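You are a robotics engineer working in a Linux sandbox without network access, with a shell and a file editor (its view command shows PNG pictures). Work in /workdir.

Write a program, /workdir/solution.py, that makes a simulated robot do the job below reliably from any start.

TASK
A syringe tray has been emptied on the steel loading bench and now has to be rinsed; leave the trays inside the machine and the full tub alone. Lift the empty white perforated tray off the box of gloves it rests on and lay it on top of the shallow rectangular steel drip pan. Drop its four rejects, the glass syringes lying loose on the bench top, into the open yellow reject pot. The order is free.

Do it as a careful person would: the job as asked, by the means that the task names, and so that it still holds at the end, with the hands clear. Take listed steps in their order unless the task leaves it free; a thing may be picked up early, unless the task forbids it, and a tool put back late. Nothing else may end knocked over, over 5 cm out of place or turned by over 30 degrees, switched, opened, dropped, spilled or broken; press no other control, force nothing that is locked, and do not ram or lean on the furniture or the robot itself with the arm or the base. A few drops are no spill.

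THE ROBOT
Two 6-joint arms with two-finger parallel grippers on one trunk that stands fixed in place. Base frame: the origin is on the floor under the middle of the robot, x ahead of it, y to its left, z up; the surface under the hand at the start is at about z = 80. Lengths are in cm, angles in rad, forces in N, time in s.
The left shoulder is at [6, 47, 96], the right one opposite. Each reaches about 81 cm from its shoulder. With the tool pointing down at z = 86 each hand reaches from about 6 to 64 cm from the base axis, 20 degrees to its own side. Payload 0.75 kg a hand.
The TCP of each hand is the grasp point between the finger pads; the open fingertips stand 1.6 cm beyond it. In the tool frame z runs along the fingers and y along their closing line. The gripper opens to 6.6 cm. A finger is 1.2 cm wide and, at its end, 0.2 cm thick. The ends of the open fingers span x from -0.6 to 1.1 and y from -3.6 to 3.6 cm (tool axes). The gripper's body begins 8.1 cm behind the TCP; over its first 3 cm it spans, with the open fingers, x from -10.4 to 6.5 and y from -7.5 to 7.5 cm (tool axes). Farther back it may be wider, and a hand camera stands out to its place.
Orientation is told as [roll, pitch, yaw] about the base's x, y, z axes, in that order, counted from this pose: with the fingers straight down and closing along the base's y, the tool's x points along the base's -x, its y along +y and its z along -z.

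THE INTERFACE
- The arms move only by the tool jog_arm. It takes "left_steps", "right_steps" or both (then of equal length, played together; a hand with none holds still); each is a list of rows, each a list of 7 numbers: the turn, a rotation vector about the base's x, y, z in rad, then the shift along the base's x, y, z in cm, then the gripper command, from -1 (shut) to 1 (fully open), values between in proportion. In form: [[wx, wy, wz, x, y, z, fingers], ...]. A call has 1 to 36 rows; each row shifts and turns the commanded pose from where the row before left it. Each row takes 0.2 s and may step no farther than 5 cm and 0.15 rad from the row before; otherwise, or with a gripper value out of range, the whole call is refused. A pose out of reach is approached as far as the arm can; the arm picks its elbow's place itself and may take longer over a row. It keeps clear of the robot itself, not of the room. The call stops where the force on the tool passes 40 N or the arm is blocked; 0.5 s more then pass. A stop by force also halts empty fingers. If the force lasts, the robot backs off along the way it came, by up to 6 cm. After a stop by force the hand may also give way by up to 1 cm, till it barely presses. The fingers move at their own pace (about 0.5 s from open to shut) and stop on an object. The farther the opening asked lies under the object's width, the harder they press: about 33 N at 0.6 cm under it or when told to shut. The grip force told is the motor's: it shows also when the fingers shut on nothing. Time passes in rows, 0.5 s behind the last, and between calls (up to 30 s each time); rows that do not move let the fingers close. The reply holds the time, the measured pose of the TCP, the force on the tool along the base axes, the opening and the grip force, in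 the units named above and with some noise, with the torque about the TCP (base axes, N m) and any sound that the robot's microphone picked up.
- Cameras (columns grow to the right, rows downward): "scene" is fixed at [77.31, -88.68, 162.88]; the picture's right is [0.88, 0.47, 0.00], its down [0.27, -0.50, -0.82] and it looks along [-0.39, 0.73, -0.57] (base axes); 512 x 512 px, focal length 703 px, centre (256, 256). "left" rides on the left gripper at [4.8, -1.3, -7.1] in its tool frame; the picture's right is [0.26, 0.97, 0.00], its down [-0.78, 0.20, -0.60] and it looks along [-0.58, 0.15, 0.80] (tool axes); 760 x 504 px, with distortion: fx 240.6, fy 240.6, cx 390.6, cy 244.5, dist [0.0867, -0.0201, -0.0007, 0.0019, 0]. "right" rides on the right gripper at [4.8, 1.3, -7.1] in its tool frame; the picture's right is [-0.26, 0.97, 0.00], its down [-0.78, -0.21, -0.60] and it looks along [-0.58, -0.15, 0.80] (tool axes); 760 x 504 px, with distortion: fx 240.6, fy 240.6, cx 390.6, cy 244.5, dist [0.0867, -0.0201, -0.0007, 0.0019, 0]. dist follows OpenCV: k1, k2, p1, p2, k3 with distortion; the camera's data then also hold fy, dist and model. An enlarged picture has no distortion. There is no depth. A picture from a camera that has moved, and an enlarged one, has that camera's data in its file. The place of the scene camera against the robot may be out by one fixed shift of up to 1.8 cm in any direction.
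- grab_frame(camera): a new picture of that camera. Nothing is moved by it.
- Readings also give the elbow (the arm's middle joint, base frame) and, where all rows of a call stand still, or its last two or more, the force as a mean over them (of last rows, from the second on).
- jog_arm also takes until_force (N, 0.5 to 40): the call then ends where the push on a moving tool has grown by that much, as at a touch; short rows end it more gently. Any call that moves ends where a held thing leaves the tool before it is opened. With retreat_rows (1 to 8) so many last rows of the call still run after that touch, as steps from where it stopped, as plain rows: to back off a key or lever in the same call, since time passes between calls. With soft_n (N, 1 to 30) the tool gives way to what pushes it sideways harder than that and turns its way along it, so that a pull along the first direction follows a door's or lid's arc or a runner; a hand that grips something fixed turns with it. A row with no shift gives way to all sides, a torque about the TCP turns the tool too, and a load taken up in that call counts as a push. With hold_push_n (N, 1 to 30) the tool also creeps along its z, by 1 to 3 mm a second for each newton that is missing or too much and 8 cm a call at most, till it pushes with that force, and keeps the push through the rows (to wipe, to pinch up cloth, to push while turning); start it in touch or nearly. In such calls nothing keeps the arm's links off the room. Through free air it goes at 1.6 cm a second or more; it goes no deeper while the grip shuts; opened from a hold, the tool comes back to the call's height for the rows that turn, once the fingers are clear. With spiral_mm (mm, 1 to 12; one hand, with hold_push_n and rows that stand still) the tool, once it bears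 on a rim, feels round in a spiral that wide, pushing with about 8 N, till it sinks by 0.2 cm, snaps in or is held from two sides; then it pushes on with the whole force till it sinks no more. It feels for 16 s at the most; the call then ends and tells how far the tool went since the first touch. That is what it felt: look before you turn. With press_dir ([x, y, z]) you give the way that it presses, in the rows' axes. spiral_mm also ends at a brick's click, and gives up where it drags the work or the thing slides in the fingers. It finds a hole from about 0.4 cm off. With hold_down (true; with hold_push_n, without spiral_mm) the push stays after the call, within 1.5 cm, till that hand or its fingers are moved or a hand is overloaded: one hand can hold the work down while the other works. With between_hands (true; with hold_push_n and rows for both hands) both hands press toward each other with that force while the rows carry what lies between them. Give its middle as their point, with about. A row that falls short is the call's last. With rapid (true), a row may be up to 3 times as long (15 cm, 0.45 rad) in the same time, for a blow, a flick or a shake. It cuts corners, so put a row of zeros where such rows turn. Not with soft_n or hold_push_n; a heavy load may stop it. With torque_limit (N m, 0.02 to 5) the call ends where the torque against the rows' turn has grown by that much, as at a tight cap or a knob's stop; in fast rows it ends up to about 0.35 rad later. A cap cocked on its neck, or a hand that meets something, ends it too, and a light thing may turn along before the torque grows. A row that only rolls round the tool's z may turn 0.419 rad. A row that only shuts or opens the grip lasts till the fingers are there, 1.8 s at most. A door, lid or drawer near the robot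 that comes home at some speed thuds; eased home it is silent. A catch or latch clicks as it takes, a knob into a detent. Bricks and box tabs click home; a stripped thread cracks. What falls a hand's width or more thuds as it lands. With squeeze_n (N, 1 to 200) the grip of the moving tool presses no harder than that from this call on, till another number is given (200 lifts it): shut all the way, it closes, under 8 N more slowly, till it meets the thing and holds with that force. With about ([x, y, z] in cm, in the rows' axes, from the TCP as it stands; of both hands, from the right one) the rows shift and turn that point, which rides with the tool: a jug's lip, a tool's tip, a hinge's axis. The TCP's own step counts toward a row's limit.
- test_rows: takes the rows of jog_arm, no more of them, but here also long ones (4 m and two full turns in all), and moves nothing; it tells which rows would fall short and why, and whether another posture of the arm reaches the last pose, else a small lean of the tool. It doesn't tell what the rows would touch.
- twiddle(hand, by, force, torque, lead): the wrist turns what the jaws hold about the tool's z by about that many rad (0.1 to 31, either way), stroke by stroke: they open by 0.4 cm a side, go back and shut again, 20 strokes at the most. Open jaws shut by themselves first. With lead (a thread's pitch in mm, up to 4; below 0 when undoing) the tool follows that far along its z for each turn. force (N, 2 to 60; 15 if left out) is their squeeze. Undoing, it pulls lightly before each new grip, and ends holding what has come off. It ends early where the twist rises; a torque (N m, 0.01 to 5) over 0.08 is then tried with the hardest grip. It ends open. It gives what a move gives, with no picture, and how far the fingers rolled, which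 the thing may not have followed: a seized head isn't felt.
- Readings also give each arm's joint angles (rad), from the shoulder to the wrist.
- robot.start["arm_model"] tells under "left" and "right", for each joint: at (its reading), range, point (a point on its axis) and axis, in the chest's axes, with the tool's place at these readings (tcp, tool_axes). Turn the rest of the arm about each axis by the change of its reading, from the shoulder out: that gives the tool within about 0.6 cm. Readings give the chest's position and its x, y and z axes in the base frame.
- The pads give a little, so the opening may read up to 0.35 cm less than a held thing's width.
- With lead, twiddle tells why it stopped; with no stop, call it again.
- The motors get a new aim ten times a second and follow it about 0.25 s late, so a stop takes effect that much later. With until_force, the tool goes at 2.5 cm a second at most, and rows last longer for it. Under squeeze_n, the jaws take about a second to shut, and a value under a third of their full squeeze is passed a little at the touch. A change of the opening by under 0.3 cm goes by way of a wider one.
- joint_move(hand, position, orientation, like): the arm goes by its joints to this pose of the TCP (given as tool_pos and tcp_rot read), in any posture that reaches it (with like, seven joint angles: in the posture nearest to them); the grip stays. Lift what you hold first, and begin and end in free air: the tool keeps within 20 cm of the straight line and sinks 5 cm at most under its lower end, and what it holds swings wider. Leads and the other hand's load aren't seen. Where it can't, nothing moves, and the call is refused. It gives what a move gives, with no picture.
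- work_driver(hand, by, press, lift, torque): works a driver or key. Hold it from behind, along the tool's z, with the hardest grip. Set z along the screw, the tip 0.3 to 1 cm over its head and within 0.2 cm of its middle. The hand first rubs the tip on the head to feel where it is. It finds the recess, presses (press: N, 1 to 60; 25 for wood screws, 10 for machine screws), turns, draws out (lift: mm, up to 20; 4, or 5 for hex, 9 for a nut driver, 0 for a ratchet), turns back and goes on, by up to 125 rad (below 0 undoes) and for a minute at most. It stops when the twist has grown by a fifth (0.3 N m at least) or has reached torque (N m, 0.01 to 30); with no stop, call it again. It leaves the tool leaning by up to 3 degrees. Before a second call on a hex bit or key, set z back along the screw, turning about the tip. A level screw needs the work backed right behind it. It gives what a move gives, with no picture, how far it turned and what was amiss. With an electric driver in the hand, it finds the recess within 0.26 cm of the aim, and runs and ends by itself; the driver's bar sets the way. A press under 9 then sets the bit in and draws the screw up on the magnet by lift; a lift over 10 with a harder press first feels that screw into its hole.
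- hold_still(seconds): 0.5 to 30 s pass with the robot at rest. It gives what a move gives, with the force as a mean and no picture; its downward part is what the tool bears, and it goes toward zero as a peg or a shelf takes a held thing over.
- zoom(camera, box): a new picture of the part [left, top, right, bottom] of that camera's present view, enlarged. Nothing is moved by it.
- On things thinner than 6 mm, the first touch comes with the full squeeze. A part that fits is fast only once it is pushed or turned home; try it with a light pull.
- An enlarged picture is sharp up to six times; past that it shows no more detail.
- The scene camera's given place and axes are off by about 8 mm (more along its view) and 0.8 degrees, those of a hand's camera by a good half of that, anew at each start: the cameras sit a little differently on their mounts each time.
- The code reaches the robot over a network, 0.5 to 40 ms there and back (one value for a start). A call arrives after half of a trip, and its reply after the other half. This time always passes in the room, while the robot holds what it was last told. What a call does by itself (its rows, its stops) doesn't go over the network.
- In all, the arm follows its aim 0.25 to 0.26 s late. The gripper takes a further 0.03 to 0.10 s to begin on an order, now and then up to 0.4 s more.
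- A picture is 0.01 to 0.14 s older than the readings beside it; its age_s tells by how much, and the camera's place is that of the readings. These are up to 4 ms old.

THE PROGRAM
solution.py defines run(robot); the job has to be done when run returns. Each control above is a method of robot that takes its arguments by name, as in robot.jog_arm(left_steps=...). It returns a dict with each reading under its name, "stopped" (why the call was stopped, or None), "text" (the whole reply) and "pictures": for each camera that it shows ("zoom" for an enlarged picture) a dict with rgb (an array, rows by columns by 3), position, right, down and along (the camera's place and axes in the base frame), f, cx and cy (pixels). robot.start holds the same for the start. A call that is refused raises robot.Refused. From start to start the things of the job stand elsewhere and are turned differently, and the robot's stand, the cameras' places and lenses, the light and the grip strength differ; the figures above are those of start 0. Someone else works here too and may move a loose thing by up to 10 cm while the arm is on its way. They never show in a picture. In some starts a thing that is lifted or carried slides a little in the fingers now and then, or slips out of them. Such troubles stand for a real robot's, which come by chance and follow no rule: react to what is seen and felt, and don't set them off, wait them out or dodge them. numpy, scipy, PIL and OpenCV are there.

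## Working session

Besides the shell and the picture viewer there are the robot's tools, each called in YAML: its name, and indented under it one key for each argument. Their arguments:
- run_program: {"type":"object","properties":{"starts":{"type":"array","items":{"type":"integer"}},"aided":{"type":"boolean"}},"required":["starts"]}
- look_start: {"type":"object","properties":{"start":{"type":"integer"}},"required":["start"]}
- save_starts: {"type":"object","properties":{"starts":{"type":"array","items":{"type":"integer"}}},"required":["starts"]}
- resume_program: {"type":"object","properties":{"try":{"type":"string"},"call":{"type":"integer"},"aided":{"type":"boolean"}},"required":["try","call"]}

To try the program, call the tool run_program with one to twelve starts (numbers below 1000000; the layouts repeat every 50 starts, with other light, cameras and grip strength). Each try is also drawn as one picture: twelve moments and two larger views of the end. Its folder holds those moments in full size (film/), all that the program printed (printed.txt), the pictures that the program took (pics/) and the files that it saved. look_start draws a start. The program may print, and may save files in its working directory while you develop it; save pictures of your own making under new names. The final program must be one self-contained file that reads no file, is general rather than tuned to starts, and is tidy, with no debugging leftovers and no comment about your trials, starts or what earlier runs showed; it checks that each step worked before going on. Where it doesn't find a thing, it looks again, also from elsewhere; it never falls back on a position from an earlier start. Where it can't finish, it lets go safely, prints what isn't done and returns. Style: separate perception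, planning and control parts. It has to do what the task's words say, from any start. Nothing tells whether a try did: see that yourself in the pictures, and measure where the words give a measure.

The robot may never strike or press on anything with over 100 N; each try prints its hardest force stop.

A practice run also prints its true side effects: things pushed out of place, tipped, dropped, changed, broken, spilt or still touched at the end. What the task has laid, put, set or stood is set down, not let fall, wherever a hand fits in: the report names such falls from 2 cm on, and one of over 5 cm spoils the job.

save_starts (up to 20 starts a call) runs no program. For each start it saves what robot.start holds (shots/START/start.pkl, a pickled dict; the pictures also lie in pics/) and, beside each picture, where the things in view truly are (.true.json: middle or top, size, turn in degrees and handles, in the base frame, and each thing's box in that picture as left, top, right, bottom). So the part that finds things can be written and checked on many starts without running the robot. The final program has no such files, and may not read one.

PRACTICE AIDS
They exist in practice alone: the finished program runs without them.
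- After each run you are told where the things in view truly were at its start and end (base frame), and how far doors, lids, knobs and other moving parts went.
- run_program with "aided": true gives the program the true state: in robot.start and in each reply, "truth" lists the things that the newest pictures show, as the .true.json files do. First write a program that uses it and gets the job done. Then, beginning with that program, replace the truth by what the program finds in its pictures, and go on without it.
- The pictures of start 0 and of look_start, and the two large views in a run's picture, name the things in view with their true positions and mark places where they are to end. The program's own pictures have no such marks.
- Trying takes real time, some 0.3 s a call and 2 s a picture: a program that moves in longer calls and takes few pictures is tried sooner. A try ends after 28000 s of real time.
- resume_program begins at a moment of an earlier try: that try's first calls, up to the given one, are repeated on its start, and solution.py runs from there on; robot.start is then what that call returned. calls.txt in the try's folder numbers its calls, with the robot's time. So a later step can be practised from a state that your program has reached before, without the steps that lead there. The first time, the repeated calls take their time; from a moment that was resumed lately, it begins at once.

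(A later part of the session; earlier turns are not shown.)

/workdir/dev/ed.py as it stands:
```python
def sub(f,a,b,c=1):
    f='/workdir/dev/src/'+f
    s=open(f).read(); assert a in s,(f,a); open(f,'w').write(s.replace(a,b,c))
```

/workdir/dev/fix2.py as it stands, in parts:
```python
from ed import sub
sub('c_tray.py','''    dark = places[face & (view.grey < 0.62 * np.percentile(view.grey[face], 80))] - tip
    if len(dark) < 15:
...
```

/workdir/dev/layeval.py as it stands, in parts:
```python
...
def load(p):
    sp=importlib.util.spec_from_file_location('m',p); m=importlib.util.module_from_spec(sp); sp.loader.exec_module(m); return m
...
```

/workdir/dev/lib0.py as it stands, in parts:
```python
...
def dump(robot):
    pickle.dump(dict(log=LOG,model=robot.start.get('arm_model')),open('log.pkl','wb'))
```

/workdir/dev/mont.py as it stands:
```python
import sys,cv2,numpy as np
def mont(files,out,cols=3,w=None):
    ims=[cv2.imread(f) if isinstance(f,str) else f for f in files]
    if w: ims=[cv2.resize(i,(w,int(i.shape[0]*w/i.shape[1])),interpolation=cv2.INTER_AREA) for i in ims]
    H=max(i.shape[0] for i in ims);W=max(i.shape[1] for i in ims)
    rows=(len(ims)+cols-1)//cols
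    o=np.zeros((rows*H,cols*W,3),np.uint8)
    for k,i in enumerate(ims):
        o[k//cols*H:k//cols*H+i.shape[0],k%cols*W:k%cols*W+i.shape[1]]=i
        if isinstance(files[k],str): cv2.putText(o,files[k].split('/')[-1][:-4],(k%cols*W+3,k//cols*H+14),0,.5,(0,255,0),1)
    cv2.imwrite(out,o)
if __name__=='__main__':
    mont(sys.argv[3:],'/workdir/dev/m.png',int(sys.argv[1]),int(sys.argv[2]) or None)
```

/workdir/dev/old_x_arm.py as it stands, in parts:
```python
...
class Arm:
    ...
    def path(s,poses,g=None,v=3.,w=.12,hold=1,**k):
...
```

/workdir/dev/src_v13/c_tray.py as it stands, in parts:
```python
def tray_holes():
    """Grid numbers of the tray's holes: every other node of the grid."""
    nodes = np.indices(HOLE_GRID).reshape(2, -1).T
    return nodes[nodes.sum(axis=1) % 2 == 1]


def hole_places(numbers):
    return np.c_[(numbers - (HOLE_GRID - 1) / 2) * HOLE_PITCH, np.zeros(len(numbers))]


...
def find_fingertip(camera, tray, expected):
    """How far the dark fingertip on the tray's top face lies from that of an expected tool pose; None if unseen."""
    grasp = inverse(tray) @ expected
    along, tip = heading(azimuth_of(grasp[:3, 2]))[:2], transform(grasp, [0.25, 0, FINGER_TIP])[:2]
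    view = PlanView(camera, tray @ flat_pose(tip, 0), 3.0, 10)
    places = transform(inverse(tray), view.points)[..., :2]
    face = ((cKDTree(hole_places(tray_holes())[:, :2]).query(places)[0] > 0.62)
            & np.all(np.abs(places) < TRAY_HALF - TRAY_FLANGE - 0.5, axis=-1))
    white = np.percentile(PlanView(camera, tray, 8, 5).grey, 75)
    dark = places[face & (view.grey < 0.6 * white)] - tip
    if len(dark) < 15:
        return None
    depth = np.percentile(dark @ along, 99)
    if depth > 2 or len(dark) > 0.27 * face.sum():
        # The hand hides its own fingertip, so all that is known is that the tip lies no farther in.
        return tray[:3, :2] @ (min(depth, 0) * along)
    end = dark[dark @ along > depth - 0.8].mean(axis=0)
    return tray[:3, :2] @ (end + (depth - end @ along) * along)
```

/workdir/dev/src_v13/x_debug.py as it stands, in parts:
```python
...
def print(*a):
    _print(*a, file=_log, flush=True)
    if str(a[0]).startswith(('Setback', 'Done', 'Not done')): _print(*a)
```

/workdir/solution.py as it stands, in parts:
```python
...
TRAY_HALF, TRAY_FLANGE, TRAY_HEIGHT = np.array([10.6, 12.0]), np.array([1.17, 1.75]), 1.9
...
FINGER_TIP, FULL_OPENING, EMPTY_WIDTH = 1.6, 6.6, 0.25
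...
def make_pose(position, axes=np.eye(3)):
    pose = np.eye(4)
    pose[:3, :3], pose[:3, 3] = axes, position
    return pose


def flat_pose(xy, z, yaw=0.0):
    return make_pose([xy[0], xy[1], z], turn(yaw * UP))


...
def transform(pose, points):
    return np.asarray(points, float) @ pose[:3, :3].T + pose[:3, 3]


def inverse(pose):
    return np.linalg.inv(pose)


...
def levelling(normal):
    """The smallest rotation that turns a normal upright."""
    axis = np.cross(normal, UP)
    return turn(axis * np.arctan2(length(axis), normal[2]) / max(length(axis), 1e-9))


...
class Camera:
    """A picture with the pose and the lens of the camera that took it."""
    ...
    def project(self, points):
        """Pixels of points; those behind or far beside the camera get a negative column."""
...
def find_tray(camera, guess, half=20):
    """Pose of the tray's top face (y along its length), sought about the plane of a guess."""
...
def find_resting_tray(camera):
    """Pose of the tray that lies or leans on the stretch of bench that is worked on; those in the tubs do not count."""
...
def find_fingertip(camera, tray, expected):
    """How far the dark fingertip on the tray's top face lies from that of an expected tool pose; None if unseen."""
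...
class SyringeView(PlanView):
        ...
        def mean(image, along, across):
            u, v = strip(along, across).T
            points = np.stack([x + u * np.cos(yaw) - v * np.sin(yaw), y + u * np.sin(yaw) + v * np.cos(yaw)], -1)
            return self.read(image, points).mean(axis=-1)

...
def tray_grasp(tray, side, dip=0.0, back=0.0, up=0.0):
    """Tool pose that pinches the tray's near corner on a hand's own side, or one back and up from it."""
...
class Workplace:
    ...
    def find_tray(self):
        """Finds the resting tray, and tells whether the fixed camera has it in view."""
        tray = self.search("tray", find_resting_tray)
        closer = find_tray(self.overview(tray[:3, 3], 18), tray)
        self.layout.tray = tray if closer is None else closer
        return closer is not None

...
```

run_program:
  starts: [4046,4003,4004,4012,4027,4029,4031,4043,4021,4017,5046,5031]

```text
start 4046: the program ran to its end; ended at 301 s after 185 calls; force stops 0; side effects: none; picture: runs/039_start4046/film.png
truly, at the start (base frame, cm): empty syringe tray middle [52.0, 23.0, 87.5], turned -90.0 degrees; steel drip pan middle [59.3, -16.1, 81.4], turned -96.0 degrees; sound sample syringe middle [25.9, -3.0, 80.5], turned -90.0 degrees; reject pot middle [31.7, 14.6, 85.9], turned -61.0 degrees; sound sample syringe middle [25.9, -8.0, 80.5], turned -90.0 degrees; sound sample syringe middle [25.9, -13.0, 80.5], turned -90.0 degrees; cracked sample syringe middle [25.9, -18.0, 80.5], turned -90.0 degrees; magnifying glass middle [51.5, 69.5, 80.9], turned -85.0 degrees; tip cap middle [22.5, -18.0, 80.4], turned -90.0 degrees; tip cap middle [22.5, -13.0, 80.4], turned -90.0 degrees; sponge middle [51.0, 50.0, 81.6];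 batch card middle [63.0, 72.0, 80.0], turned -86.0 degrees; wiping cloth middle [57.8, 91.8, 80.1]
truly, at the end (base frame, cm): empty syringe tray middle [58.1, -17.8, 83.7], turned -88.0 degrees; steel drip pan middle [59.3, -16.1, 81.4], turned -96.0 degrees; reject pot middle [31.7, 14.6, 85.9], turned -61.0 degrees; sponge middle [51.0, 50.0, 81.6]; magnifying glass middle [51.5, 69.5, 80.9], turned -85.0 degrees
truly, parts that move: tare button slides from 0 (shut) to 2 (open) mm: -0 at the start, -0 to -0 on the way, -0 at the end; right bench drawer slides from 0 (shut) to 340 (open) mm: 0 at the start, 0 to 0 on the way, 0 at the end
Done.

start 4003: the program ran to its end; ended at 339 s after 176 calls; force stops 0; side effects: none; picture: runs/039_start4003/film.png
truly, at the start (base frame, cm): empty syringe tray middle [57.0, 28.0, 87.5], turned -90.0 degrees; steel drip pan middle [60.2, -12.8, 81.4], turned 48.0 degrees; sound sample syringe middle [30.9, 2.0, 80.5], turned -90.0 degrees; reject pot middle [35.9, 27.4, 85.9], turned 120.0 degrees; sound sample syringe middle [30.9, -3.0, 80.5], turned -90.0 degrees; sound sample syringe middle [30.9, -8.0, 80.5], turned -90.0 degrees; cracked sample syringe middle [30.9, -13.0, 80.5], turned -90.0 degrees; tip cap middle [27.5, -8.0, 80.4], turned -90.0 degrees; tip cap middle [27.5, -3.0, 80.4], turned -90.0 degrees; tip cap middle [27.5, -13.0, 80.4], turned -90.0 degrees; tip cap middle [27.5, 2.0, 80.4], turned -90.0 degrees; magnifying glass middle [56.5, 74.5, 80.9], turned -85.0 degrees; sponge middle [56.0, 55.0, 81.6]; left bench drawer middle [42.9, 74.0, 67.3], slid to 0.0 (shut 0.0, open 34.0)
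truly, at the end (base frame, cm): empty syringe tray middle [59.0, -14.2, 83.7], turned -90.0 degrees; steel drip pan middle [60.2, -12.8, 81.4], turned 48.0 degrees; reject pot middle [35.9, 27.3, 85.9], turned 120.0 degrees; sponge middle [56.0, 55.0, 81.6]
truly, parts that move: left bench drawer slides from 0 (shut) to 340 (open) mm: 0 at the start, 0 to 0 on the way, 0 at the end; right bench drawer slides from 0 (shut) to 340 (open) mm: 0 at the start, 0 to 0 on the way, 0 at the end; tare button slides from 0 (shut) to 2 (open) mm: -0 at the start, -0 to -0 on the way, -0 at the end
Done.

start 4004: the program ran to its end; ended at 244 s after 148 calls; force stops 0; side effects: none; picture: runs/039_start4004/film.png
truly, at the start (base frame, cm): empty syringe tray middle [57.0, 23.0, 87.5], turned -90.0 degrees; steel drip pan middle [60.2, -7.5, 81.4], turned -82.0 degrees; sound sample syringe middle [30.9, -3.0, 80.5], turned -90.0 degrees; reject pot middle [32.6, 20.4, 85.9], turned -172.0 degrees; sound sample syringe middle [30.9, -8.0, 80.5], turned -90.0 degrees; sound sample syringe middle [30.9, -13.0, 80.5], turned -90.0 degrees; cracked sample syringe middle [30.9, -18.0, 80.5], turned -90.0 degrees; tip cap middle [27.5, -18.0, 80.4], turned -90.0 degrees; tip cap middle [27.5, -13.0, 80.4], turned -90.0 degrees; tip cap middle [27.5, -8.0, 80.4], turned -90.0 degrees; tip cap middle [27.5, -3.0, 80.4], turned -90.0 degrees; magnifying glass middle [56.5, 69.5, 80.9], turned -85.0 degrees; sponge middle [56.0, 50.0, 81.6]
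truly, at the end (base frame, cm): empty syringe tray middle [59.0, -8.9, 83.7], turned -90.0 degrees; steel drip pan middle [60.2, -7.5, 81.4], turned -82.0 degrees; reject pot middle [32.6, 20.5, 85.9], turned -172.0 degrees; sponge middle [56.0, 50.0, 81.6]; magnifying glass middle [56.5, 69.5, 80.9], turned -85.0 degrees; batch card middle [68.0, 72.0, 80.0], turned -86.0 degrees; box of nitrile gloves middle [57.0, 23.0, 83.3], turned 0.0 degrees; tare button middle [74.4, 39.2, 81.9], slid to -0.0 (shut 0.0, open 0.2)
truly, parts that move: tare button slides from 0 (shut) to 2 (open) mm: -0 at the start, -0 to -0 on the way, -0 at the end; right bench drawer slides from 0 (shut) to 340 (open) mm: 0 at the start, 0 to 0 on the way, 0 at the end; left bench drawer slides from 0 (shut) to 340 (open) mm: 0 at the start, 0 to 0 on the way, 0 at the end
Done.

start 4012: the program ran to its end; ended at 431 s after 221 calls; force stops 0; side effects: none; picture: runs/039_start4012/film.png
truly, at the start (base frame, cm): empty syringe tray middle [57.0, 28.0, 87.5], turned -90.0 degrees; steel drip pan middle [56.5, -13.7, 81.4], turned 135.0 degrees; sound sample syringe middle [30.9, 2.0, 80.5], turned -90.0 degrees; reject pot middle [32.3, 22.7, 85.9], turned -90.0 degrees; sound sample syringe middle [30.9, -3.0, 80.5], turned -90.0 degrees; sound sample syringe middle [30.9, -8.0, 80.5], turned -90.0 degrees; cracked sample syringe middle [30.9, -13.0, 80.5], turned -90.0 degrees; tip cap middle [27.5, -8.0, 80.4], turned -90.0 degrees; tip cap middle [27.5, -13.0, 80.4], turned -90.0 degrees; tip cap middle [27.5, -3.0, 80.4], turned -90.0 degrees; tip cap middle [27.5, 2.0, 80.4], turned -90.0 degrees; box of nitrile gloves middle [57.0, 28.0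, 83.3], turned 0.0 degrees
truly, at the end (base frame, cm): empty syringe tray middle [56.9, -13.4, 83.7], turned -90.0 degrees; steel drip pan middle [56.5, -13.7, 81.4], turned 135.0 degrees; sound sample syringe middle [30.4, 22.0, 80.9], turned -166.0 degrees; reject pot middle [32.3, 22.7, 85.9], turned -90.0 degrees; sponge middle [56.0, 55.0, 81.6]
truly, parts that move: left bench drawer slides from 0 (shut) to 340 (open) mm: 0 at the start, 0 to 0 on the way, 0 at the end; right bench drawer slides from 0 (shut) to 340 (open) mm: 0 at the start, 0 to 0 on the way, 0 at the end; tare button slides from 0 (shut) to 2 (open) mm: -0 at the start, -0 to -0 on the way, -0 at the end
Setback: the pot is farther from the right arm than it seemed
Setback: the pot is out of the right arm's reach
Done.

start 4027: the program ran to its end; ended at 491 s after 304 calls; force stops 0; side effects: none; picture: runs/039_start4027/film.png
truly, at the start (base frame, cm): empty syringe tray middle [57.0, 28.0, 87.5], turned -90.0 degrees; steel drip pan middle [60.9, -14.3, 81.4], turned -72.0 degrees; sound sample syringe middle [30.9, 2.0, 80.5], turned -90.0 degrees; reject pot middle [37.4, 11.3, 85.9], turned 99.0 degrees; sound sample syringe middle [30.9, -3.0, 80.5], turned -90.0 degrees; sound sample syringe middle [30.9, -8.0, 80.5], turned -90.0 degrees; cracked sample syringe middle [30.9, -13.0, 80.5], turned -90.0 degrees; tip cap middle [27.5, -8.0, 80.4], turned -90.0 degrees; tip cap middle [27.5, -13.0, 80.4], turned -90.0 degrees; tip cap middle [27.5, -3.0, 80.4], turned -90.0 degrees; tip cap middle [27.5, 2.0, 80.4], turned -90.0 degrees; magnifying glass middle [56.5, 74.5, 80.9], turned -85.0 degrees; sponge middle [56.0, 55.0, 81.6];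 left bench drawer middle [42.9, 74.0, 67.3], slid to 0.0 (shut 0.0, open 34.0)
truly, at the end (base frame, cm): empty syringe tray middle [58.5, 28.1, 87.5], turned -95.0 degrees; steel drip pan middle [60.9, -14.3, 81.4], turned -72.0 degrees; reject pot middle [37.4, 11.3, 85.9], turned 99.0 degrees
truly, parts that move: left bench drawer slides from 0 (shut) to 340 (open) mm: 0 at the start, 0 to 0 on the way, 0 at the end; right bench drawer slides from 0 (shut) to 340 (open) mm: 0 at the start, 0 to 0 on the way, 0 at the end; tare button slides from 0 (shut) to 2 (open) mm: -0 at the start, -0 to -0 on the way, -0 at the end
Setback: the fingers have no good hold on the tray
Setback: the fingers have no good hold on the tray
Setback: the fingers have no good hold on the tray
Setback: the fingers have no good hold on the tray
Setback: the fingers have no good hold on the tray
Setback: the fingers have no good hold on the tray
Setback: the fingers have no good hold on the tray
Not done: the tray does not lie on the drip pan.

start 4029: the program ran to its end; ended at 291 s after 175 calls; force stops 0; side effects: none; picture: runs/039_start4029/film.png
truly, at the start (base frame, cm): empty syringe tray middle [52.0, 18.0, 87.5], turned -90.0 degrees; steel drip pan middle [59.3, -0.9, 81.4], turned 96.0 degrees; sound sample syringe middle [25.9, -8.0, 80.5], turned -90.0 degrees; reject pot middle [30.3, 9.0, 85.9], turned 155.0 degrees; sound sample syringe middle [25.9, -13.0, 80.5], turned -90.0 degrees; sound sample syringe middle [25.9, -18.0, 80.5], turned -90.0 degrees; cracked sample syringe middle [25.9, -23.0, 80.5], turned -90.0 degrees; tip cap middle [22.5, -8.0, 80.4], turned -90.0 degrees; tip cap middle [22.5, -18.0, 80.4],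 turned -90.0 degrees; tip cap middle [22.5, -23.0, 80.4], turned -90.0 degrees; tip cap middle [22.5, -13.0, 80.4], turned -90.0 degrees; box of nitrile gloves middle [52.0, 18.0, 83.3], turned 0.0 degrees
truly, at the end (base frame, cm): empty syringe tray middle [58.4, -2.4, 83.7], turned -90.0 degrees; steel drip pan middle [59.3, -0.9, 81.4], turned 96.0 degrees; reject pot middle [30.3, 9.0, 85.9], turned 155.0 degrees
truly, parts that move: left bench drawer slides from 0 (shut) to 340 (open) mm: 0 at the start, 0 to 0 on the way, 0 at the end; right bench drawer slides from 0 (shut) to 340 (open) mm: 0 at the start, 0 to 0 on the way, 0 at the end; tare button slides from 0 (shut) to 2 (open) mm: -0 at the start, -0 to -0 on the way, -0 at the end
Done.

start 4031: the program ran to its end; ended at 437 s after 232 calls; force stops 0; side effects: none; picture: runs/039_start4031/film.png
truly, at the start (base frame, cm): empty syringe tray middle [57.0, 23.0, 87.5], turned -90.0 degrees; steel drip pan middle [63.7, -13.4, 81.4], turned -4.0 degrees; sound sample syringe middle [30.9, -3.0, 80.5], turned -90.0 degrees; reject pot middle [33.6, 20.5, 85.9], turned -99.0 degrees; sound sample syringe middle [30.9, -8.0, 80.5], turned -90.0 degrees; sound sample syringe middle [30.9, -13.0, 80.5], turned -90.0 degrees; cracked sample syringe middle [30.9, -18.0, 80.5], turned -90.0 degrees; tip cap middle [27.5, -13.0, 80.4], turned -90.0 degrees; tip cap middle [27.5, -8.0, 80.4], turned -90.0 degrees; tip cap middle [27.5, -18.0, 80.4], turned -90.0 degrees; tip cap middle [27.5, -3.0, 80.4], turned -90.0 degrees; magnifying glass middle [56.5, 69.5, 80.9], turned -85.0 degrees; sponge middle [56.0, 50.0, 81.6]
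truly, at the end (base frame, cm): empty syringe tray middle [62.0, -13.9, 83.6], turned -89.0 degrees; steel drip pan middle [63.7, -13.4, 81.4], turned -4.0 degrees; reject pot middle [33.7, 20.5, 85.9], turned -99.0 degrees
truly, parts that move: tare button slides from 0 (shut) to 2 (open) mm: -0 at the start, -0 to -0 on the way, -0 at the end; right bench drawer slides from 0 (shut) to 340 (open) mm: 0 at the start, 0 to 0 on the way, 0 at the end
Setback: the right hand's camera does not see the tray
Done.

start 4043: the program ran to its end; ended at 371 s after 202 calls; force stops 0; side effects: none; picture: runs/039_start4043/film.png
truly, at the start (base frame, cm): empty syringe tray middle [52.0, 18.0, 87.5], turned -90.0 degrees; steel drip pan middle [53.6, -24.5, 81.4], turned -91.0 degrees; reject pot middle [29.9, 1.4, 85.9], turned -56.0 degrees; sponge middle [51.0, 45.0, 81.6]; magnifying glass middle [51.5, 64.5, 80.9], turned -85.0 degrees; box of nitrile gloves middle [52.0, 18.0, 83.3], turned 0.0 degrees; tare button middle [69.4, 34.2, 81.9], slid to -0.0 (shut 0.0, open 0.2); batch card middle [63.0, 67.0, 80.0], turned -86.0 degrees
truly, at the end (base frame, cm): empty syringe tray middle [53.5, -25.7, 83.7], turned -67.0 degrees; steel drip pan middle [53.6, -24.5, 81.4], turned -91.0 degrees; reject pot middle [29.9, 1.4, 85.9], turned -56.0 degrees; magnifying glass middle [51.5, 64.5, 80.9], turned -85.0 degrees
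truly, parts that move: tare button slides from 0 (shut) to 2 (open) mm: -0 at the start, -0 to -0 on the way, -0 at the end; right bench drawer slides from 0 (shut) to 340 (open) mm: 0 at the start, 0 to 0 on the way, 0 at the end; left bench drawer slides from 0 (shut) to 340 (open) mm: 0 at the start, 0 to 0 on the way, 0 at the end
Setback: the syringe is not where it was seen
Setback: the syringe is not where it was seen
Setback: the syringe is not where it was seen
Setback: the syringe is not where it was seen
Done.

start 4021: the program ran to its end; ended at 285 s after 168 calls; force stops 0; side effects: none; picture: runs/039_start4021/film.png
truly, at the start (base frame, cm): empty syringe tray middle [52.0, 23.0, 87.5], turned -90.0 degrees; steel drip pan middle [59.5, 3.6, 81.4], turned 102.0 degrees; sound sample syringe middle [25.9, -3.0, 80.5], turned -90.0 degrees; reject pot middle [29.8, 10.1, 85.9], turned -48.0 degrees; sound sample syringe middle [25.9, -8.0, 80.5], turned -90.0 degrees; sound sample syringe middle [25.9, -13.0, 80.5], turned -90.0 degrees; cracked sample syringe middle [25.9, -18.0, 80.5], turned -90.0 degrees; tip cap middle [22.5, -8.0, 80.4], turned -90.0 degrees; tip cap middle [22.5, -13.0, 80.4], turned -90.0 degrees; tip cap middle [22.5, -3.0, 80.4], turned -90.0 degrees; tip cap middle [22.5, -18.0, 80.4], turned -90.0 degrees; magnifying glass middle [51.5, 69.5, 80.9], turned -85.0 degrees; sponge middle [51.0, 50.0, 81.6]; batch card middle [63.0, 72.0, 80.0], turned -86.0 degrees; wiping cloth middle [57.8, 91.8, 80.1]
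truly, at the end (base frame, cm): empty syringe tray middle [59.1, 2.6, 83.7], turned -92.0 degrees; steel drip pan middle [59.5, 3.6, 81.4], turned 102.0 degrees; reject pot middle [29.8, 10.1, 85.9], turned -48.0 degrees
truly, parts that move: right bench drawer slides from 0 (shut) to 340 (open) mm: 0 at the start, 0 to 0 on the way, 0 at the end; tare button slides from 0 (shut) to 2 (open) mm: -0 at the start, -0 to -0 on the way, -0 at the end
Done.

start 4017: the program ran to its end; ended at 296 s after 179 calls; force stops 0; side effects: none; picture: runs/039_start4017/film.png
truly, at the start (base frame, cm): empty syringe tray middle [52.0, 23.0, 87.5], turned -90.0 degrees; steel drip pan middle [56.4, -9.7, 81.4], turned 78.0 degrees; sound sample syringe middle [25.9, -3.0, 80.5], turned -90.0 degrees; reject pot middle [31.3, 7.4, 85.9], turned -132.0 degrees; sound sample syringe middle [25.9, -8.0, 80.5], turned -90.0 degrees; sound sample syringe middle [25.9, -13.0, 80.5], turned -90.0 degrees; cracked sample syringe middle [25.9, -18.0, 80.5], turned -90.0 degrees; tip cap middle [22.5, -18.0, 80.4], turned -90.0 degrees; tip cap middle [22.5, -13.0, 80.4], turned -90.0 degrees; tip cap middle [22.5, -8.0, 80.4], turned -90.0 degrees; magnifying glass middle [51.5, 69.5, 80.9], turned -85.0 degrees; sponge middle [51.0, 50.0, 81.6]; batch card middle [63.0, 72.0, 80.0], turned -86.0 degrees; wiping cloth middle [57.8, 91.8, 80.1]
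truly, at the end (base frame, cm): empty syringe tray middle [55.8, -10.6, 83.7], turned -78.0 degrees; steel drip pan middle [56.4, -9.7, 81.4], turned 78.0 degrees; reject pot middle [31.3, 7.5, 85.9], turned -132.0 degrees; sponge middle [51.0, 50.0, 81.6]
truly, parts that move: tare button slides from 0 (shut) to 2 (open) mm: -0 at the start, -0 to -0 on the way, -0 at the end; right bench drawer slides from 0 (shut) to 340 (open) mm: 0 at the start, 0 to 0 on the way, 0 at the end
Done.

start 5046: the program ran to its end; ended at 281 s after 169 calls; force stops 0; side effects: none; picture: runs/039_start5046/film.png
truly, at the start (base frame, cm): empty syringe tray middle [52.0, 23.0, 87.5], turned -90.0 degrees; steel drip pan middle [59.3, -16.1, 81.4], turned -96.0 degrees; sound sample syringe middle [25.9, -3.0, 80.5], turned -90.0 degrees; reject pot middle [31.7, 14.6, 85.9], turned -61.0 degrees; sound sample syringe middle [25.9, -8.0, 80.5], turned -90.0 degrees; sound sample syringe middle [25.9, -13.0, 80.5], turned -90.0 degrees; cracked sample syringe middle [25.9, -18.0, 80.5], turned -90.0 degrees; tip cap middle [22.5, -3.0, 80.4], turned -90.0 degrees; tip cap middle [22.5, -13.0, 80.4], turned -90.0 degrees; tip cap middle [22.5, -18.0, 80.4], turned -90.0 degrees; tip cap middle [22.5, -8.0, 80.4], turned -90.0 degrees; box of nitrile gloves middle [52.0, 23.0, 83.3], turned 0.0 degrees
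truly, at the end (base frame, cm): empty syringe tray middle [58.3, -16.1, 83.7], turned -71.0 degrees; steel drip pan middle [59.3, -16.1, 81.4], turned -96.0 degrees; reject pot middle [31.7, 14.7, 85.9], turned -61.0 degrees; sponge middle [51.0, 50.0, 81.6]; magnifying glass middle [51.5, 69.5, 80.9], turned -85.0 degrees
truly, parts that move: left bench drawer slides from 0 (shut) to 340 (open) mm: 0 at the start, 0 to 0 on the way, 0 at the end; right bench drawer slides from 0 (shut) to 340 (open) mm: 0 at the start, 0 to 0 on the way, 0 at the end; tare button slides from 0 (shut) to 2 (open) mm: -0 at the start, -0 to -0 on the way, -0 at the end
Done.

start 5031: the program ran to its end; ended at 251 s after 160 calls; force stops 0; side effects: none; picture: runs/039_start5031/film.png
truly, at the start (base frame, cm): empty syringe tray middle [57.0, 23.0, 87.5], turned -90.0 degrees; steel drip pan middle [63.7, -13.4, 81.4], turned -4.0 degrees; sound sample syringe middle [30.9, -3.0, 80.5], turned -90.0 degrees; reject pot middle [33.6, 20.5, 85.9], turned -99.0 degrees; sound sample syringe middle [30.9, -8.0, 80.5], turned -90.0 degrees; sound sample syringe middle [30.9, -13.0, 80.5], turned -90.0 degrees; cracked sample syringe middle [30.9, -18.0, 80.5], turned -90.0 degrees; tip cap middle [27.5, -8.0, 80.4], turned -90.0 degrees; tip cap middle [27.5, -13.0, 80.4], turned -90.0 degrees; tip cap middle [27.5, -3.0, 80.4], turned -90.0 degrees; tip cap middle [27.5, -18.0, 80.4], turned -90.0 degrees; magnifying glass middle [56.5, 69.5, 80.9], turned -85.0 degrees; sponge middle [56.0, 50.0, 81.6]
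truly, at the end (base frame, cm): empty syringe tray middle [62.1, -13.7, 83.6], turned -92.0 degrees; steel drip pan middle [63.7, -13.5, 81.4], turned -4.0 degrees; reject pot middle [33.7, 20.5, 85.9], turned -99.0 degrees; sponge middle [56.0, 50.0, 81.6]; magnifying glass middle [56.5, 69.5, 80.9], turned -85.0 degrees; batch card middle [68.0, 72.0, 80.0], turned -86.0 degrees; box of nitrile gloves middle [57.0, 23.0, 83.3], turned 0.0 degrees; tare button middle [74.4, 39.2, 81.9], slid to -0.0 (shut 0.0, open 0.2)
truly, parts that move: tare button slides from 0 (shut) to 2 (open) mm: -0 at the start, -0 to -0 on the way, -0 at the end; right bench drawer slides from 0 (shut) to 340 (open) mm: 0 at the start, 0 to 0 on the way, 0 at the end; left bench drawer slides from 0 (shut) to 340 (open) mm: 0 at the start, 0 to 0 on the way, 0 at the end
Done.
```

```bash
cd /workdir/dev; P=../runs/039_start4027/pics; cat $P/001_scene.json; echo; Z=$(ls $P/*_zoom.png | sed -n 4,15p); python3 mont.py 4 400 $Z
```

```text
{"position": [29.52, 90.23, 182.56], "right": [-0.9965, -0.0837, 0.0], "down": [-0.0615, 0.732, -0.6786], "along": [0.0568, -0.6762, -0.7345], "f": 703.4, "cx": 256.0, "cy": 256.0, "age_s": 0.041}
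```

View /workdir/dev/m.png

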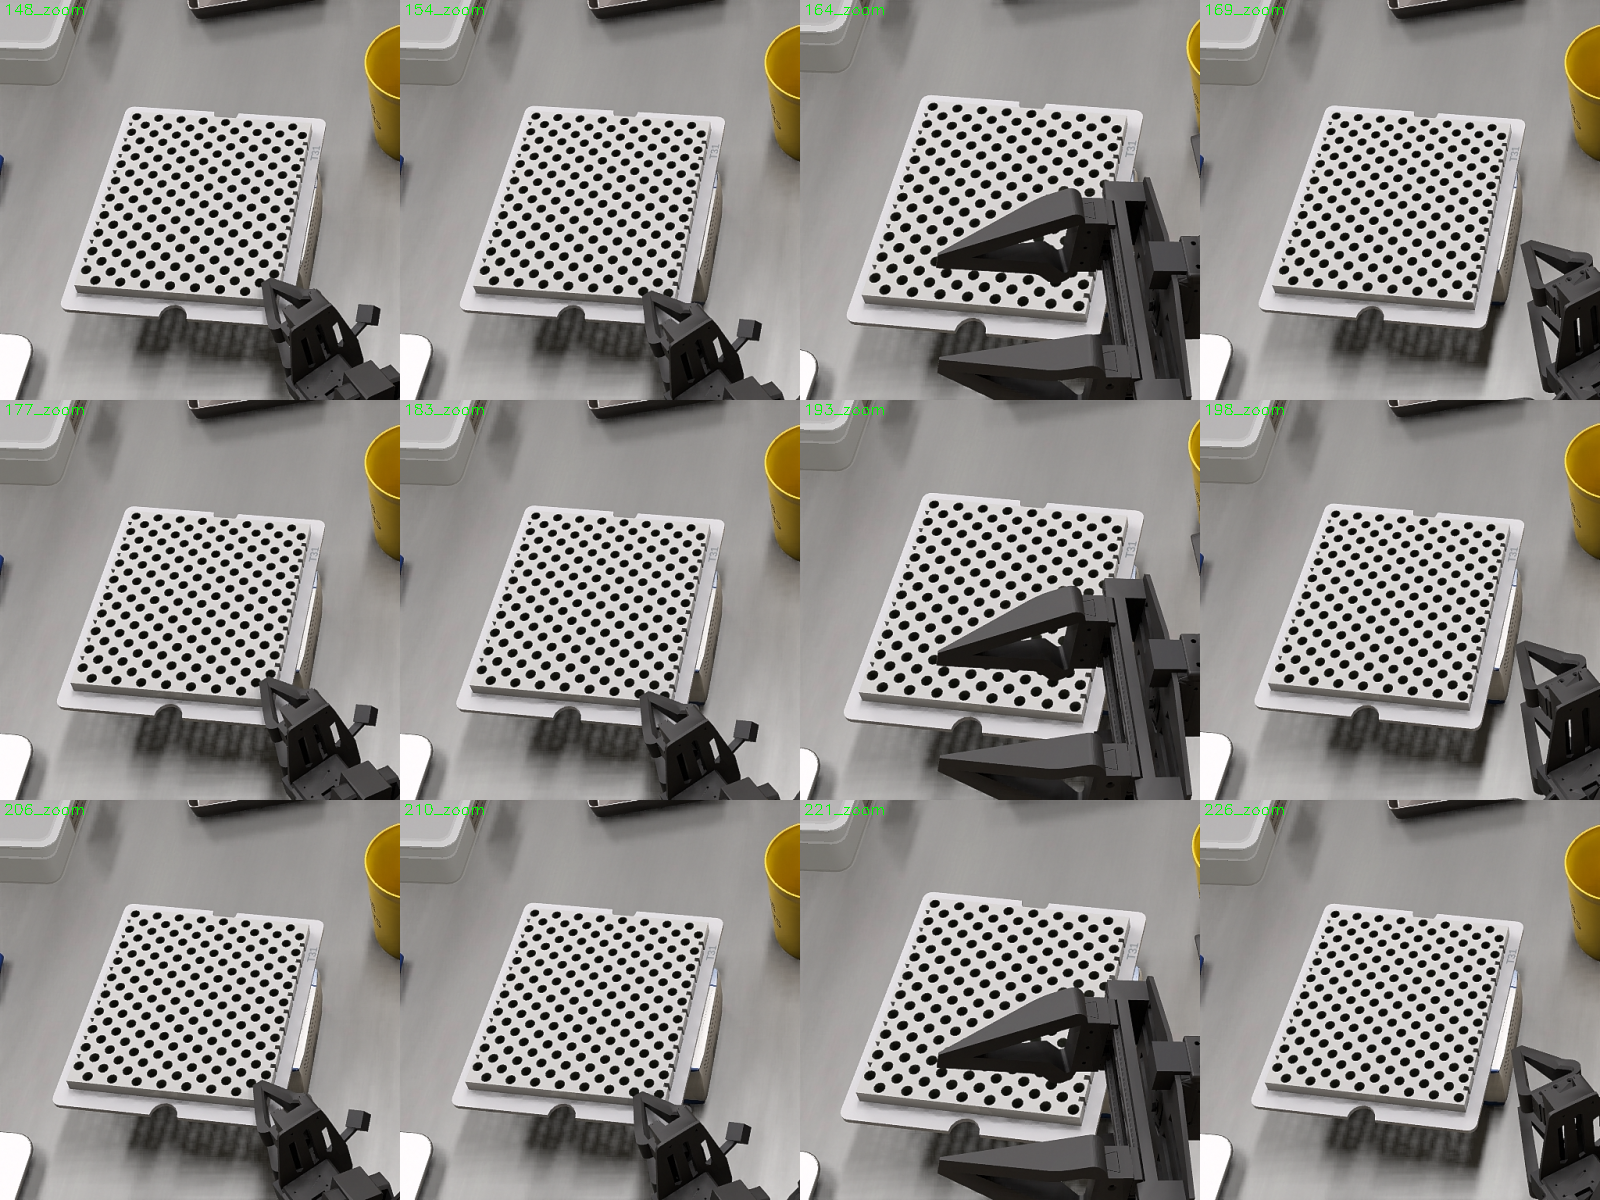

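```bash
cd /workdir/dev; cat > tip27.py <<'E'
import json,sys,glob,numpy as np,cv2
sys.path.insert(0,'/workdir'); sys.dont_write_bytecode=True
from solution import *
np.set_printoptions(precision=2,suppress=True)
D=sys.argv[1]+'/pics/'
def cam(n):
    j=json.load(open(D+n+'.json')); j['rgb']=cv2.imread(D+n+'.png')[...,::-1]; return j
t=find_resting_tray(Camera(cam('001_scene'))); seen=find_tray(Camera(cam('002_zoom')),t)
level = make_pose(np.r_[seen[:2, 3], 88.5], levelling(seen[:3, 2]) @ seen[:3, :3]); fix=level@inverse(seen)
if level[0,0]<0: level=level@flat_pose([0,0],0,np.pi)
ims=[]
for n in sys.argv[2:]:
    c=Camera(cam(n));c.pose=fix@c.pose
    s=find_tray(c,level); aim=tray_grasp(s,'left',back=-.35)
    o=find_fingertip(c,s,aim); print(n,s[:3,3],o,None if o is None else o@aim[:3,2])
    tip=transform(aim,[0.25,0,FINGER_TIP]); tip=transform(s,transform(inverse(s),tip)*[1,1,0])
    uv=c.project(tip); im=np.ascontiguousarray(cam(n)['rgb'][...,::-1]); u,v=map(int,uv)
    cr=cv2.resize(im[v-50:v+90,u-60:u+80],None,fx=4,fy=4,interpolation=cv2.INTER_CUBIC)
    cv2.circle(cr,(int((uv[0]-u+60.5)*4),int((uv[1]-v+50.5)*4)),4,(0,255,0),-1)
    if o is not None:
        w=c.project(tip+o); cv2.circle(cr,(int((w[0]-u+60.5)*4),int((w[1]-v+50.5)*4)),4,(0,0,255),-1)
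    ims.append(cr)
cv2.imwrite('m.png',np.hstack(ims))
E
python3 tip27.py ../runs/039_start4027 148_zoom 154_zoom 177_zoom; sed -n 125,165p ../runs/039_start4027/calls.txt | tr '\n' ';'; ls ../runs/039_start4027/pics | grep png | sed -n 65,85p | tr '\n' ' '
```

```text
148_zoom [56.89 27.53 88.52] [-1.58 -1.48 -0.02] 0.0687017110800047
154_zoom [57.   27.57 88.64] [-1.56 -1.5   0.02] 0.11217115736335521
177_zoom [57.1  27.56 88.61] [-1.59 -1.46 -0.03] 0.07544696998604211
125 200.8 s jog_arm;126 202.3 s jog_arm;127 203.8 s jog_arm;128 203.8 s zoom;129 205.6 s jog_arm;130 206.7 s jog_arm;131 207.6 s jog_arm;132 209.3 s jog_arm;133 209.3 s zoom;134 211.4 s jog_arm;135 212.7 s jog_arm;136 214.4 s jog_arm;137 215.9 s jog_arm;138 217.8 s jog_arm;139 225.7 s jog_arm;140 226.4 s jog_arm;141 226.4 s grab_frame;142 227.0 s zoom;143 227.3 s grab_frame;144 228.9 s grab_frame;145 238.2 s jog_arm;146 239.0 s jog_arm;147 239.0 s zoom;148 239.3 s grab_frame;149 239.4 s grab_frame;150 242.0 s jog_arm;151 242.9 s jog_arm;152 244.4 s jog_arm;153 245.9 s jog_arm;154 247.7 s jog_arm;155 247.7 s zoom;156 249.5 s jog_arm;157 250.8 s jog_arm;158 251.8 s jog_arm;159 253.7 s jog_arm;160 253.7 s zoom;161 255.6 s jog_arm;162 256.9 s jog_arm;163 258.6 s jog_arm;164 260.1 s jog_arm;165 262.0 s jog_arm;193_zoom.png 194_scene.png 195_scene.png 198_zoom.png 199_scene.png 200_left.png 206_zoom.png 210_zoom.png 220_scene.png 221_zoom.png 222_scene.png 223_scene.png 226_zoom.png 227_scene.png 228_left.png 234_zoom.png 239_zoom.png 249_scene.png 250_zoom.png 251_scene.png 252_scene.png 
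```

View /workdir/dev/m.png

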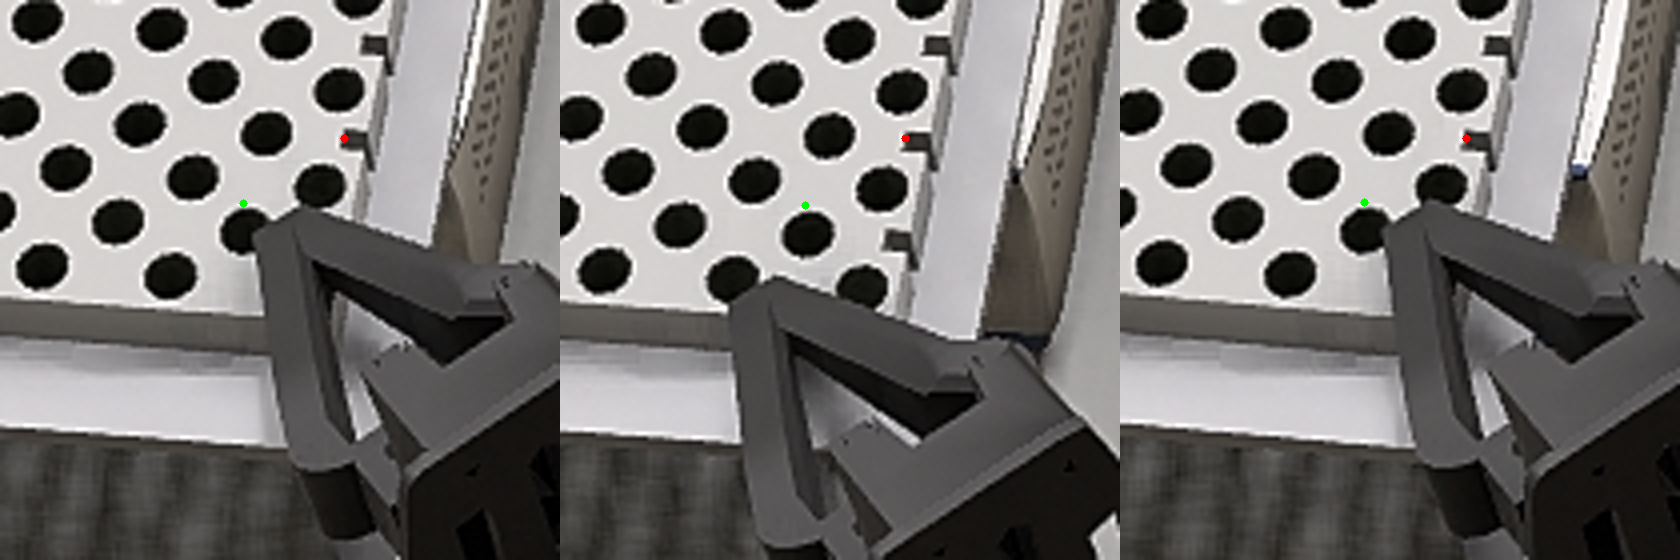

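```bash
cd /workdir/dev; cat > /tmp/e7.py <<'E'
from ed import sub
sub('c_tray.py', '''    face = ((cKDTree(hole_places(tray_holes())[:, :2]).query(places)[0] > 0.62)
            & np.all(np.abs(places) < TRAY_HALF - TRAY_FLANGE - 0.5, axis=-1))
''', '''    # Only the plain white face counts, not its holes or the notches in its long edges.
    face = ((cKDTree(hole_places(tray_holes())[:, :2]).query(places)[0] > 0.62)
            & np.all(np.abs(places) < TRAY_HALF - TRAY_FLANGE - [0.9, 0.5], axis=-1))
''')
E
PYTHONPATH=. python3 /tmp/e7.py && ./build.sh final; python3 tip27.py ../runs/039_start4027 148_zoom 154_zoom 177_zoom; cat > tipall.py <<'E'
import json,sys,glob,os,pickle,importlib.util,numpy as np,cv2
sys.dont_write_bytecode=True
def load(p):
    sp=importlib.util.spec_from_file_location('m',p); m=importlib.util.module_from_spec(sp); sp.loader.exec_module(m); return m
OLD,S=load('/workdir/dev/final_v13.py'),load('/workdir/solution.py')
from multiprocessing import Pool
np.set_printoptions(precision=2,suppress=True)
def one(R):
    D=R+'/pics/'; out=[]
    def cam(n):
        j=json.load(open(D+n+'.json')); j['rgb']=cv2.imread(D+n+'.png')[...,::-1]; return j
    try:
        t=S.find_resting_tray(S.Camera(cam('001_scene'))); seen=S.find_tray(S.Camera(cam('002_zoom')),t)
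        level=S.make_pose(np.r_[seen[:2,3],88.5],S.levelling(seen[:3,2])@seen[:3,:3]); fix=level@S.inverse(seen)
    except Exception: return out
    cache=f'/workdir/dev/cache_{os.path.basename(R)}.pkl'
    poses=pickle.load(open(cache,'rb')) if os.path.exists(cache) else {}
    for n in sorted(os.path.basename(f)[:-4] for f in glob.glob(D+'*_zoom.png'))[2:-2]:
        c=S.Camera(cam(n));c.pose=fix@c.pose
        if n not in poses: poses[n]=S.find_tray(c,S.flat_pose([52,5],95),38)
        s=poses[n]
        if s is None: continue
        for side in('left','right'):
            aim=S.tray_grasp(s,side)
            a,b=OLD.find_fingertip(c,s,aim),S.find_fingertip(c,s,aim)
            f=lambda o: None if o is None else np.array([o@aim[:3,2],o@np.cross(S.UP,aim[:3,2])])
            if a is not None or b is not None: out.append((R[-9:],n,side,f(a),f(b)))
    pickle.dump(poses,open(cache,'wb'))
    return out
with Pool(2) as p: res=sum(p.map(one,sorted(sum([glob.glob(f'/workdir/runs/{k}_*') for k in sys.argv[1:]],[]))),[])
both=np.array([np.r_[r[3],r[4]] for r in res if r[3] is not None and r[4] is not None]); print(len(res),len(both),'mean',both.mean(0),'sd',both.std(0))
for r in res:
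    if r[3] is None or r[4] is None or np.abs(r[3]-r[4]).max()>.3 or np.abs(r[4]).max()>1: print(*r)
E
time OMP_NUM_THREADS=1 python3 tipall.py 034 039 | head -90
```

```text
1706 ../solution.py
148_zoom [56.89 27.53 88.52] [-0.65  0.43  0.  ] -0.750797281122706
154_zoom [57.   27.57 88.64] [ 0.15  1.45 -0.  ] -0.9942511627498527
177_zoom [57.1  27.56 88.61] [-0.69  0.4   0.01] -0.7500103342503296
286 273 mean [-0.03  0.02 -0.03  0.01] sd [0.3  0.42 0.3  0.39]
4_start42 176_zoom right [-0.41  0.83] None
4_start42 181_zoom right [-0.45  0.95] None
4_start42 183_zoom right [-0.42  0.96] None
4_start42 187_zoom right [-0.44  0.9 ] None
4_start42 189_zoom right [-0.41  0.84] None
4_start42 191_zoom right [-0.42  0.92] None
4_start43 172_zoom right [-0.36  0.62] [-0.37  0.28]
4_start43 177_zoom right [-0.38  0.74] [-0.38  0.38]
4_start43 179_zoom right [-0.6   0.25] None
4_start43 183_zoom right [-0.57  0.32] None
4_start43 185_zoom right [-0.56  0.31] None
4_start43 187_zoom right [-0.56  0.31] None
start4027 154_zoom left [-0.66  1.04] [-0.66  1.04]
start4027 210_zoom left [-0.66  1.03] [-0.66  1.03]
start4027 239_zoom left [-0.66  1.09] [-0.66  1.09]
start4029 143_zoom left [1.   1.15] [1.   1.15]
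start4029 173_zoom right [-0.34  0.87] None
start4029 175_zoom right [-0.36  0.84] None
start4029 181_zoom right [-0.36  0.89] None
start4046 167_zoom right [0.66 1.12] [0.69 1.11]
start5031 147_zoom right [0.84 1.13] [0.85 1.13]
real	1m37.396s
user	2m53.358s
sys	0m12.219s
```

```bash
cd /workdir/dev; cp src_v13/c_tray.py src/c_tray.py; cat > /tmp/e8.py <<'E'
from ed import sub
sub('c_tray.py', '''    dark = places[face & (view.grey < 0.6 * white)] - tip
''', '''    # The notches in the tray's edge are dark too, but narrower than a finger.
    broad = cv2.morphologyEx(np.uint8(view.grey < 0.6 * white), cv2.MORPH_OPEN, np.ones((6, 6), np.uint8)) > 0
    dark = places[face & broad] - tip
''')
E
PYTHONPATH=. python3 /tmp/e8.py; sed -i 's/np.ones((6, 6), np.uint8)/cv2.getStructuringElement(cv2.MORPH_ELLIPSE, (7, 7))/' src/c_tray.py; ./build.sh final; python3 tip27.py ../runs/039_start4027 148_zoom 154_zoom 177_zoom; time OMP_NUM_THREADS=1 python3 tipall.py 034 039 033 028| head -90
```

```text
1707 ../solution.py
148_zoom [56.89 27.53 88.52] [-0.76  0.33  0.  ] -0.7536827529880663
154_zoom [57.   27.57 88.64] [ 0.15  1.45 -0.  ] -0.9942511627498527
177_zoom [57.1  27.56 88.61] [-0.8   0.31  0.01] -0.7528958061156866
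583 583 mean [-0.02 -0.03 -0.04 -0.02] sd [0.33 0.42 0.33 0.4 ]
start3016 164_zoom left [ 0.43 -2.1 ] [-0.69 -0.19]
start3016 183_zoom right [ 0.19 -0.98] [ 0.11 -1.  ]
start3024 172_zoom right [0.37 1.04] [0.35 1.04]
start3029 176_zoom right [0.21 1.  ] [0.21 1.  ]
start3032 144_zoom left [-1.01 -0.51] [-1.01 -0.51]
start4021 151_zoom left [0.21 0.36] [-0.26  0.49]
start4027 154_zoom left [-0.66  1.04] [-0.66  1.04]
start4027 210_zoom left [-0.66  1.03] [-0.71  1.02]
start4027 239_zoom left [-0.66  1.09] [-0.66  1.09]
start4029 143_zoom left [1.   1.15] [1.   1.15]
start4046 167_zoom right [0.66 1.12] [0.66 1.12]
start5031 147_zoom right [0.84 1.13] [0.84 1.13]
real	1m55.071s
user	3m28.117s
sys	0m12.530s
```

```bash
cd /workdir/dev; R=../runs; ls $R/039_start4031/pics | grep png | grep -v scene | tail -32 | tr '\n' ' '; echo; head -60 $R/039_start4043/calls.txt | tr '\n' ';'; echo; ls $R/039_start4043/pics | grep png | head -50 | tr '\n' ' '; echo; ls $R/039_start5046/pics | grep png | tail -16 | tr '\n' ' '
```

```text
135_right.png 139_right.png 141_right.png 155_right.png 161_left.png 163_left.png 173_left.png 177_left.png 186_right.png 190_zoom.png 196_zoom.png 198_left.png 204_zoom.png 206_zoom.png 208_zoom.png 211_zoom.png 214_zoom.png 216_right.png 218_zoom.png 220_right.png 221_zoom.png 223_zoom.png 226_zoom.png 228_right.png 233_zoom.png 237_zoom.png 240_zoom.png 244_zoom.png 246_zoom.png 248_zoom.png 253_zoom.png 260_zoom.png 
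1 0.1 s grab_frame;2 0.6 s zoom;3 0.8 s grab_frame;4 0.9 s grab_frame;5 7.5 s jog_arm;6 11.1 s jog_arm;7 11.1 s grab_frame;8 11.2 s grab_frame;9 24.6 s jog_arm;10 24.6 s grab_frame;11 24.6 s grab_frame;12 26.2 s jog_arm;13 27.1 s jog_arm;14 27.1 s grab_frame;15 28.1 s jog_arm;16 30.4 s jog_arm;17 32.0 s jog_arm;18 34.1 s jog_arm;19 35.8 s jog_arm;20 38.6 s jog_arm;21 42.4 s jog_arm;22 42.4 s grab_frame;23 42.5 s grab_frame;24 44.5 s jog_arm;25 44.5 s grab_frame;26 44.5 s grab_frame;27 45.9 s jog_arm;28 46.8 s jog_arm;29 48.8 s jog_arm;30 50.5 s jog_arm;31 55.9 s jog_arm;32 55.9 s grab_frame;33 55.9 s grab_frame;34 65.8 s jog_arm;35 65.8 s grab_frame;36 65.8 s grab_frame;37 67.4 s jog_arm;38 68.3 s jog_arm;39 69.4 s jog_arm;40 69.4 s grab_frame;41 70.4 s jog_arm;42 72.8 s jog_arm;43 75.4 s jog_arm;44 78.5 s jog_arm;45 80.2 s jog_arm;46 83.0 s jog_arm;47 87.0 s jog_arm;48 87.0 s grab_frame;49 87.1 s grab_frame;50 88.9 s jog_arm;51 88.9 s grab_frame;52 89.0 s grab_frame;53 90.4 s jog_arm;54 91.3 s jog_arm;55 93.7 s jog_arm;56 95.4 s jog_arm;57 100.0 s jog_arm;58 100.0 s grab_frame;59 100.0 s grab_frame;60 107.7 s jog_arm;
000_left.png 000_right.png 000_scene.png 001_scene.png 002_zoom.png 003_scene.png 004_scene.png 008_right.png 009_scene.png 012_scene.png 013_right.png 016_right.png 027_right.png 028_scene.png 030_right.png 031_scene.png 039_right.png 040_scene.png 043_scene.png 044_right.png 048_right.png 059_right.png 060_scene.png 062_right.png 063_scene.png 070_right.png 071_scene.png 074_scene.png 075_right.png 077_right.png 087_right.png 088_scene.png 091_right.png 092_scene.png 099_right.png 100_scene.png 103_scene.png 104_right.png 107_right.png 117_right.png 118_scene.png 121_right.png 122_scene.png 129_right.png 130_scene.png 132_scene.png 133_right.png 136_right.png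 137_scene.png 141_scene.png 
149_zoom.png 153_zoom.png 154_scene.png 155_right.png 161_zoom.png 166_zoom.png 170_zoom.png 173_zoom.png 174_scene.png 175_scene.png 177_zoom.png 179_zoom.png 181_zoom.png 187_zoom.png 193_scene.png 194_zoom.png 
```

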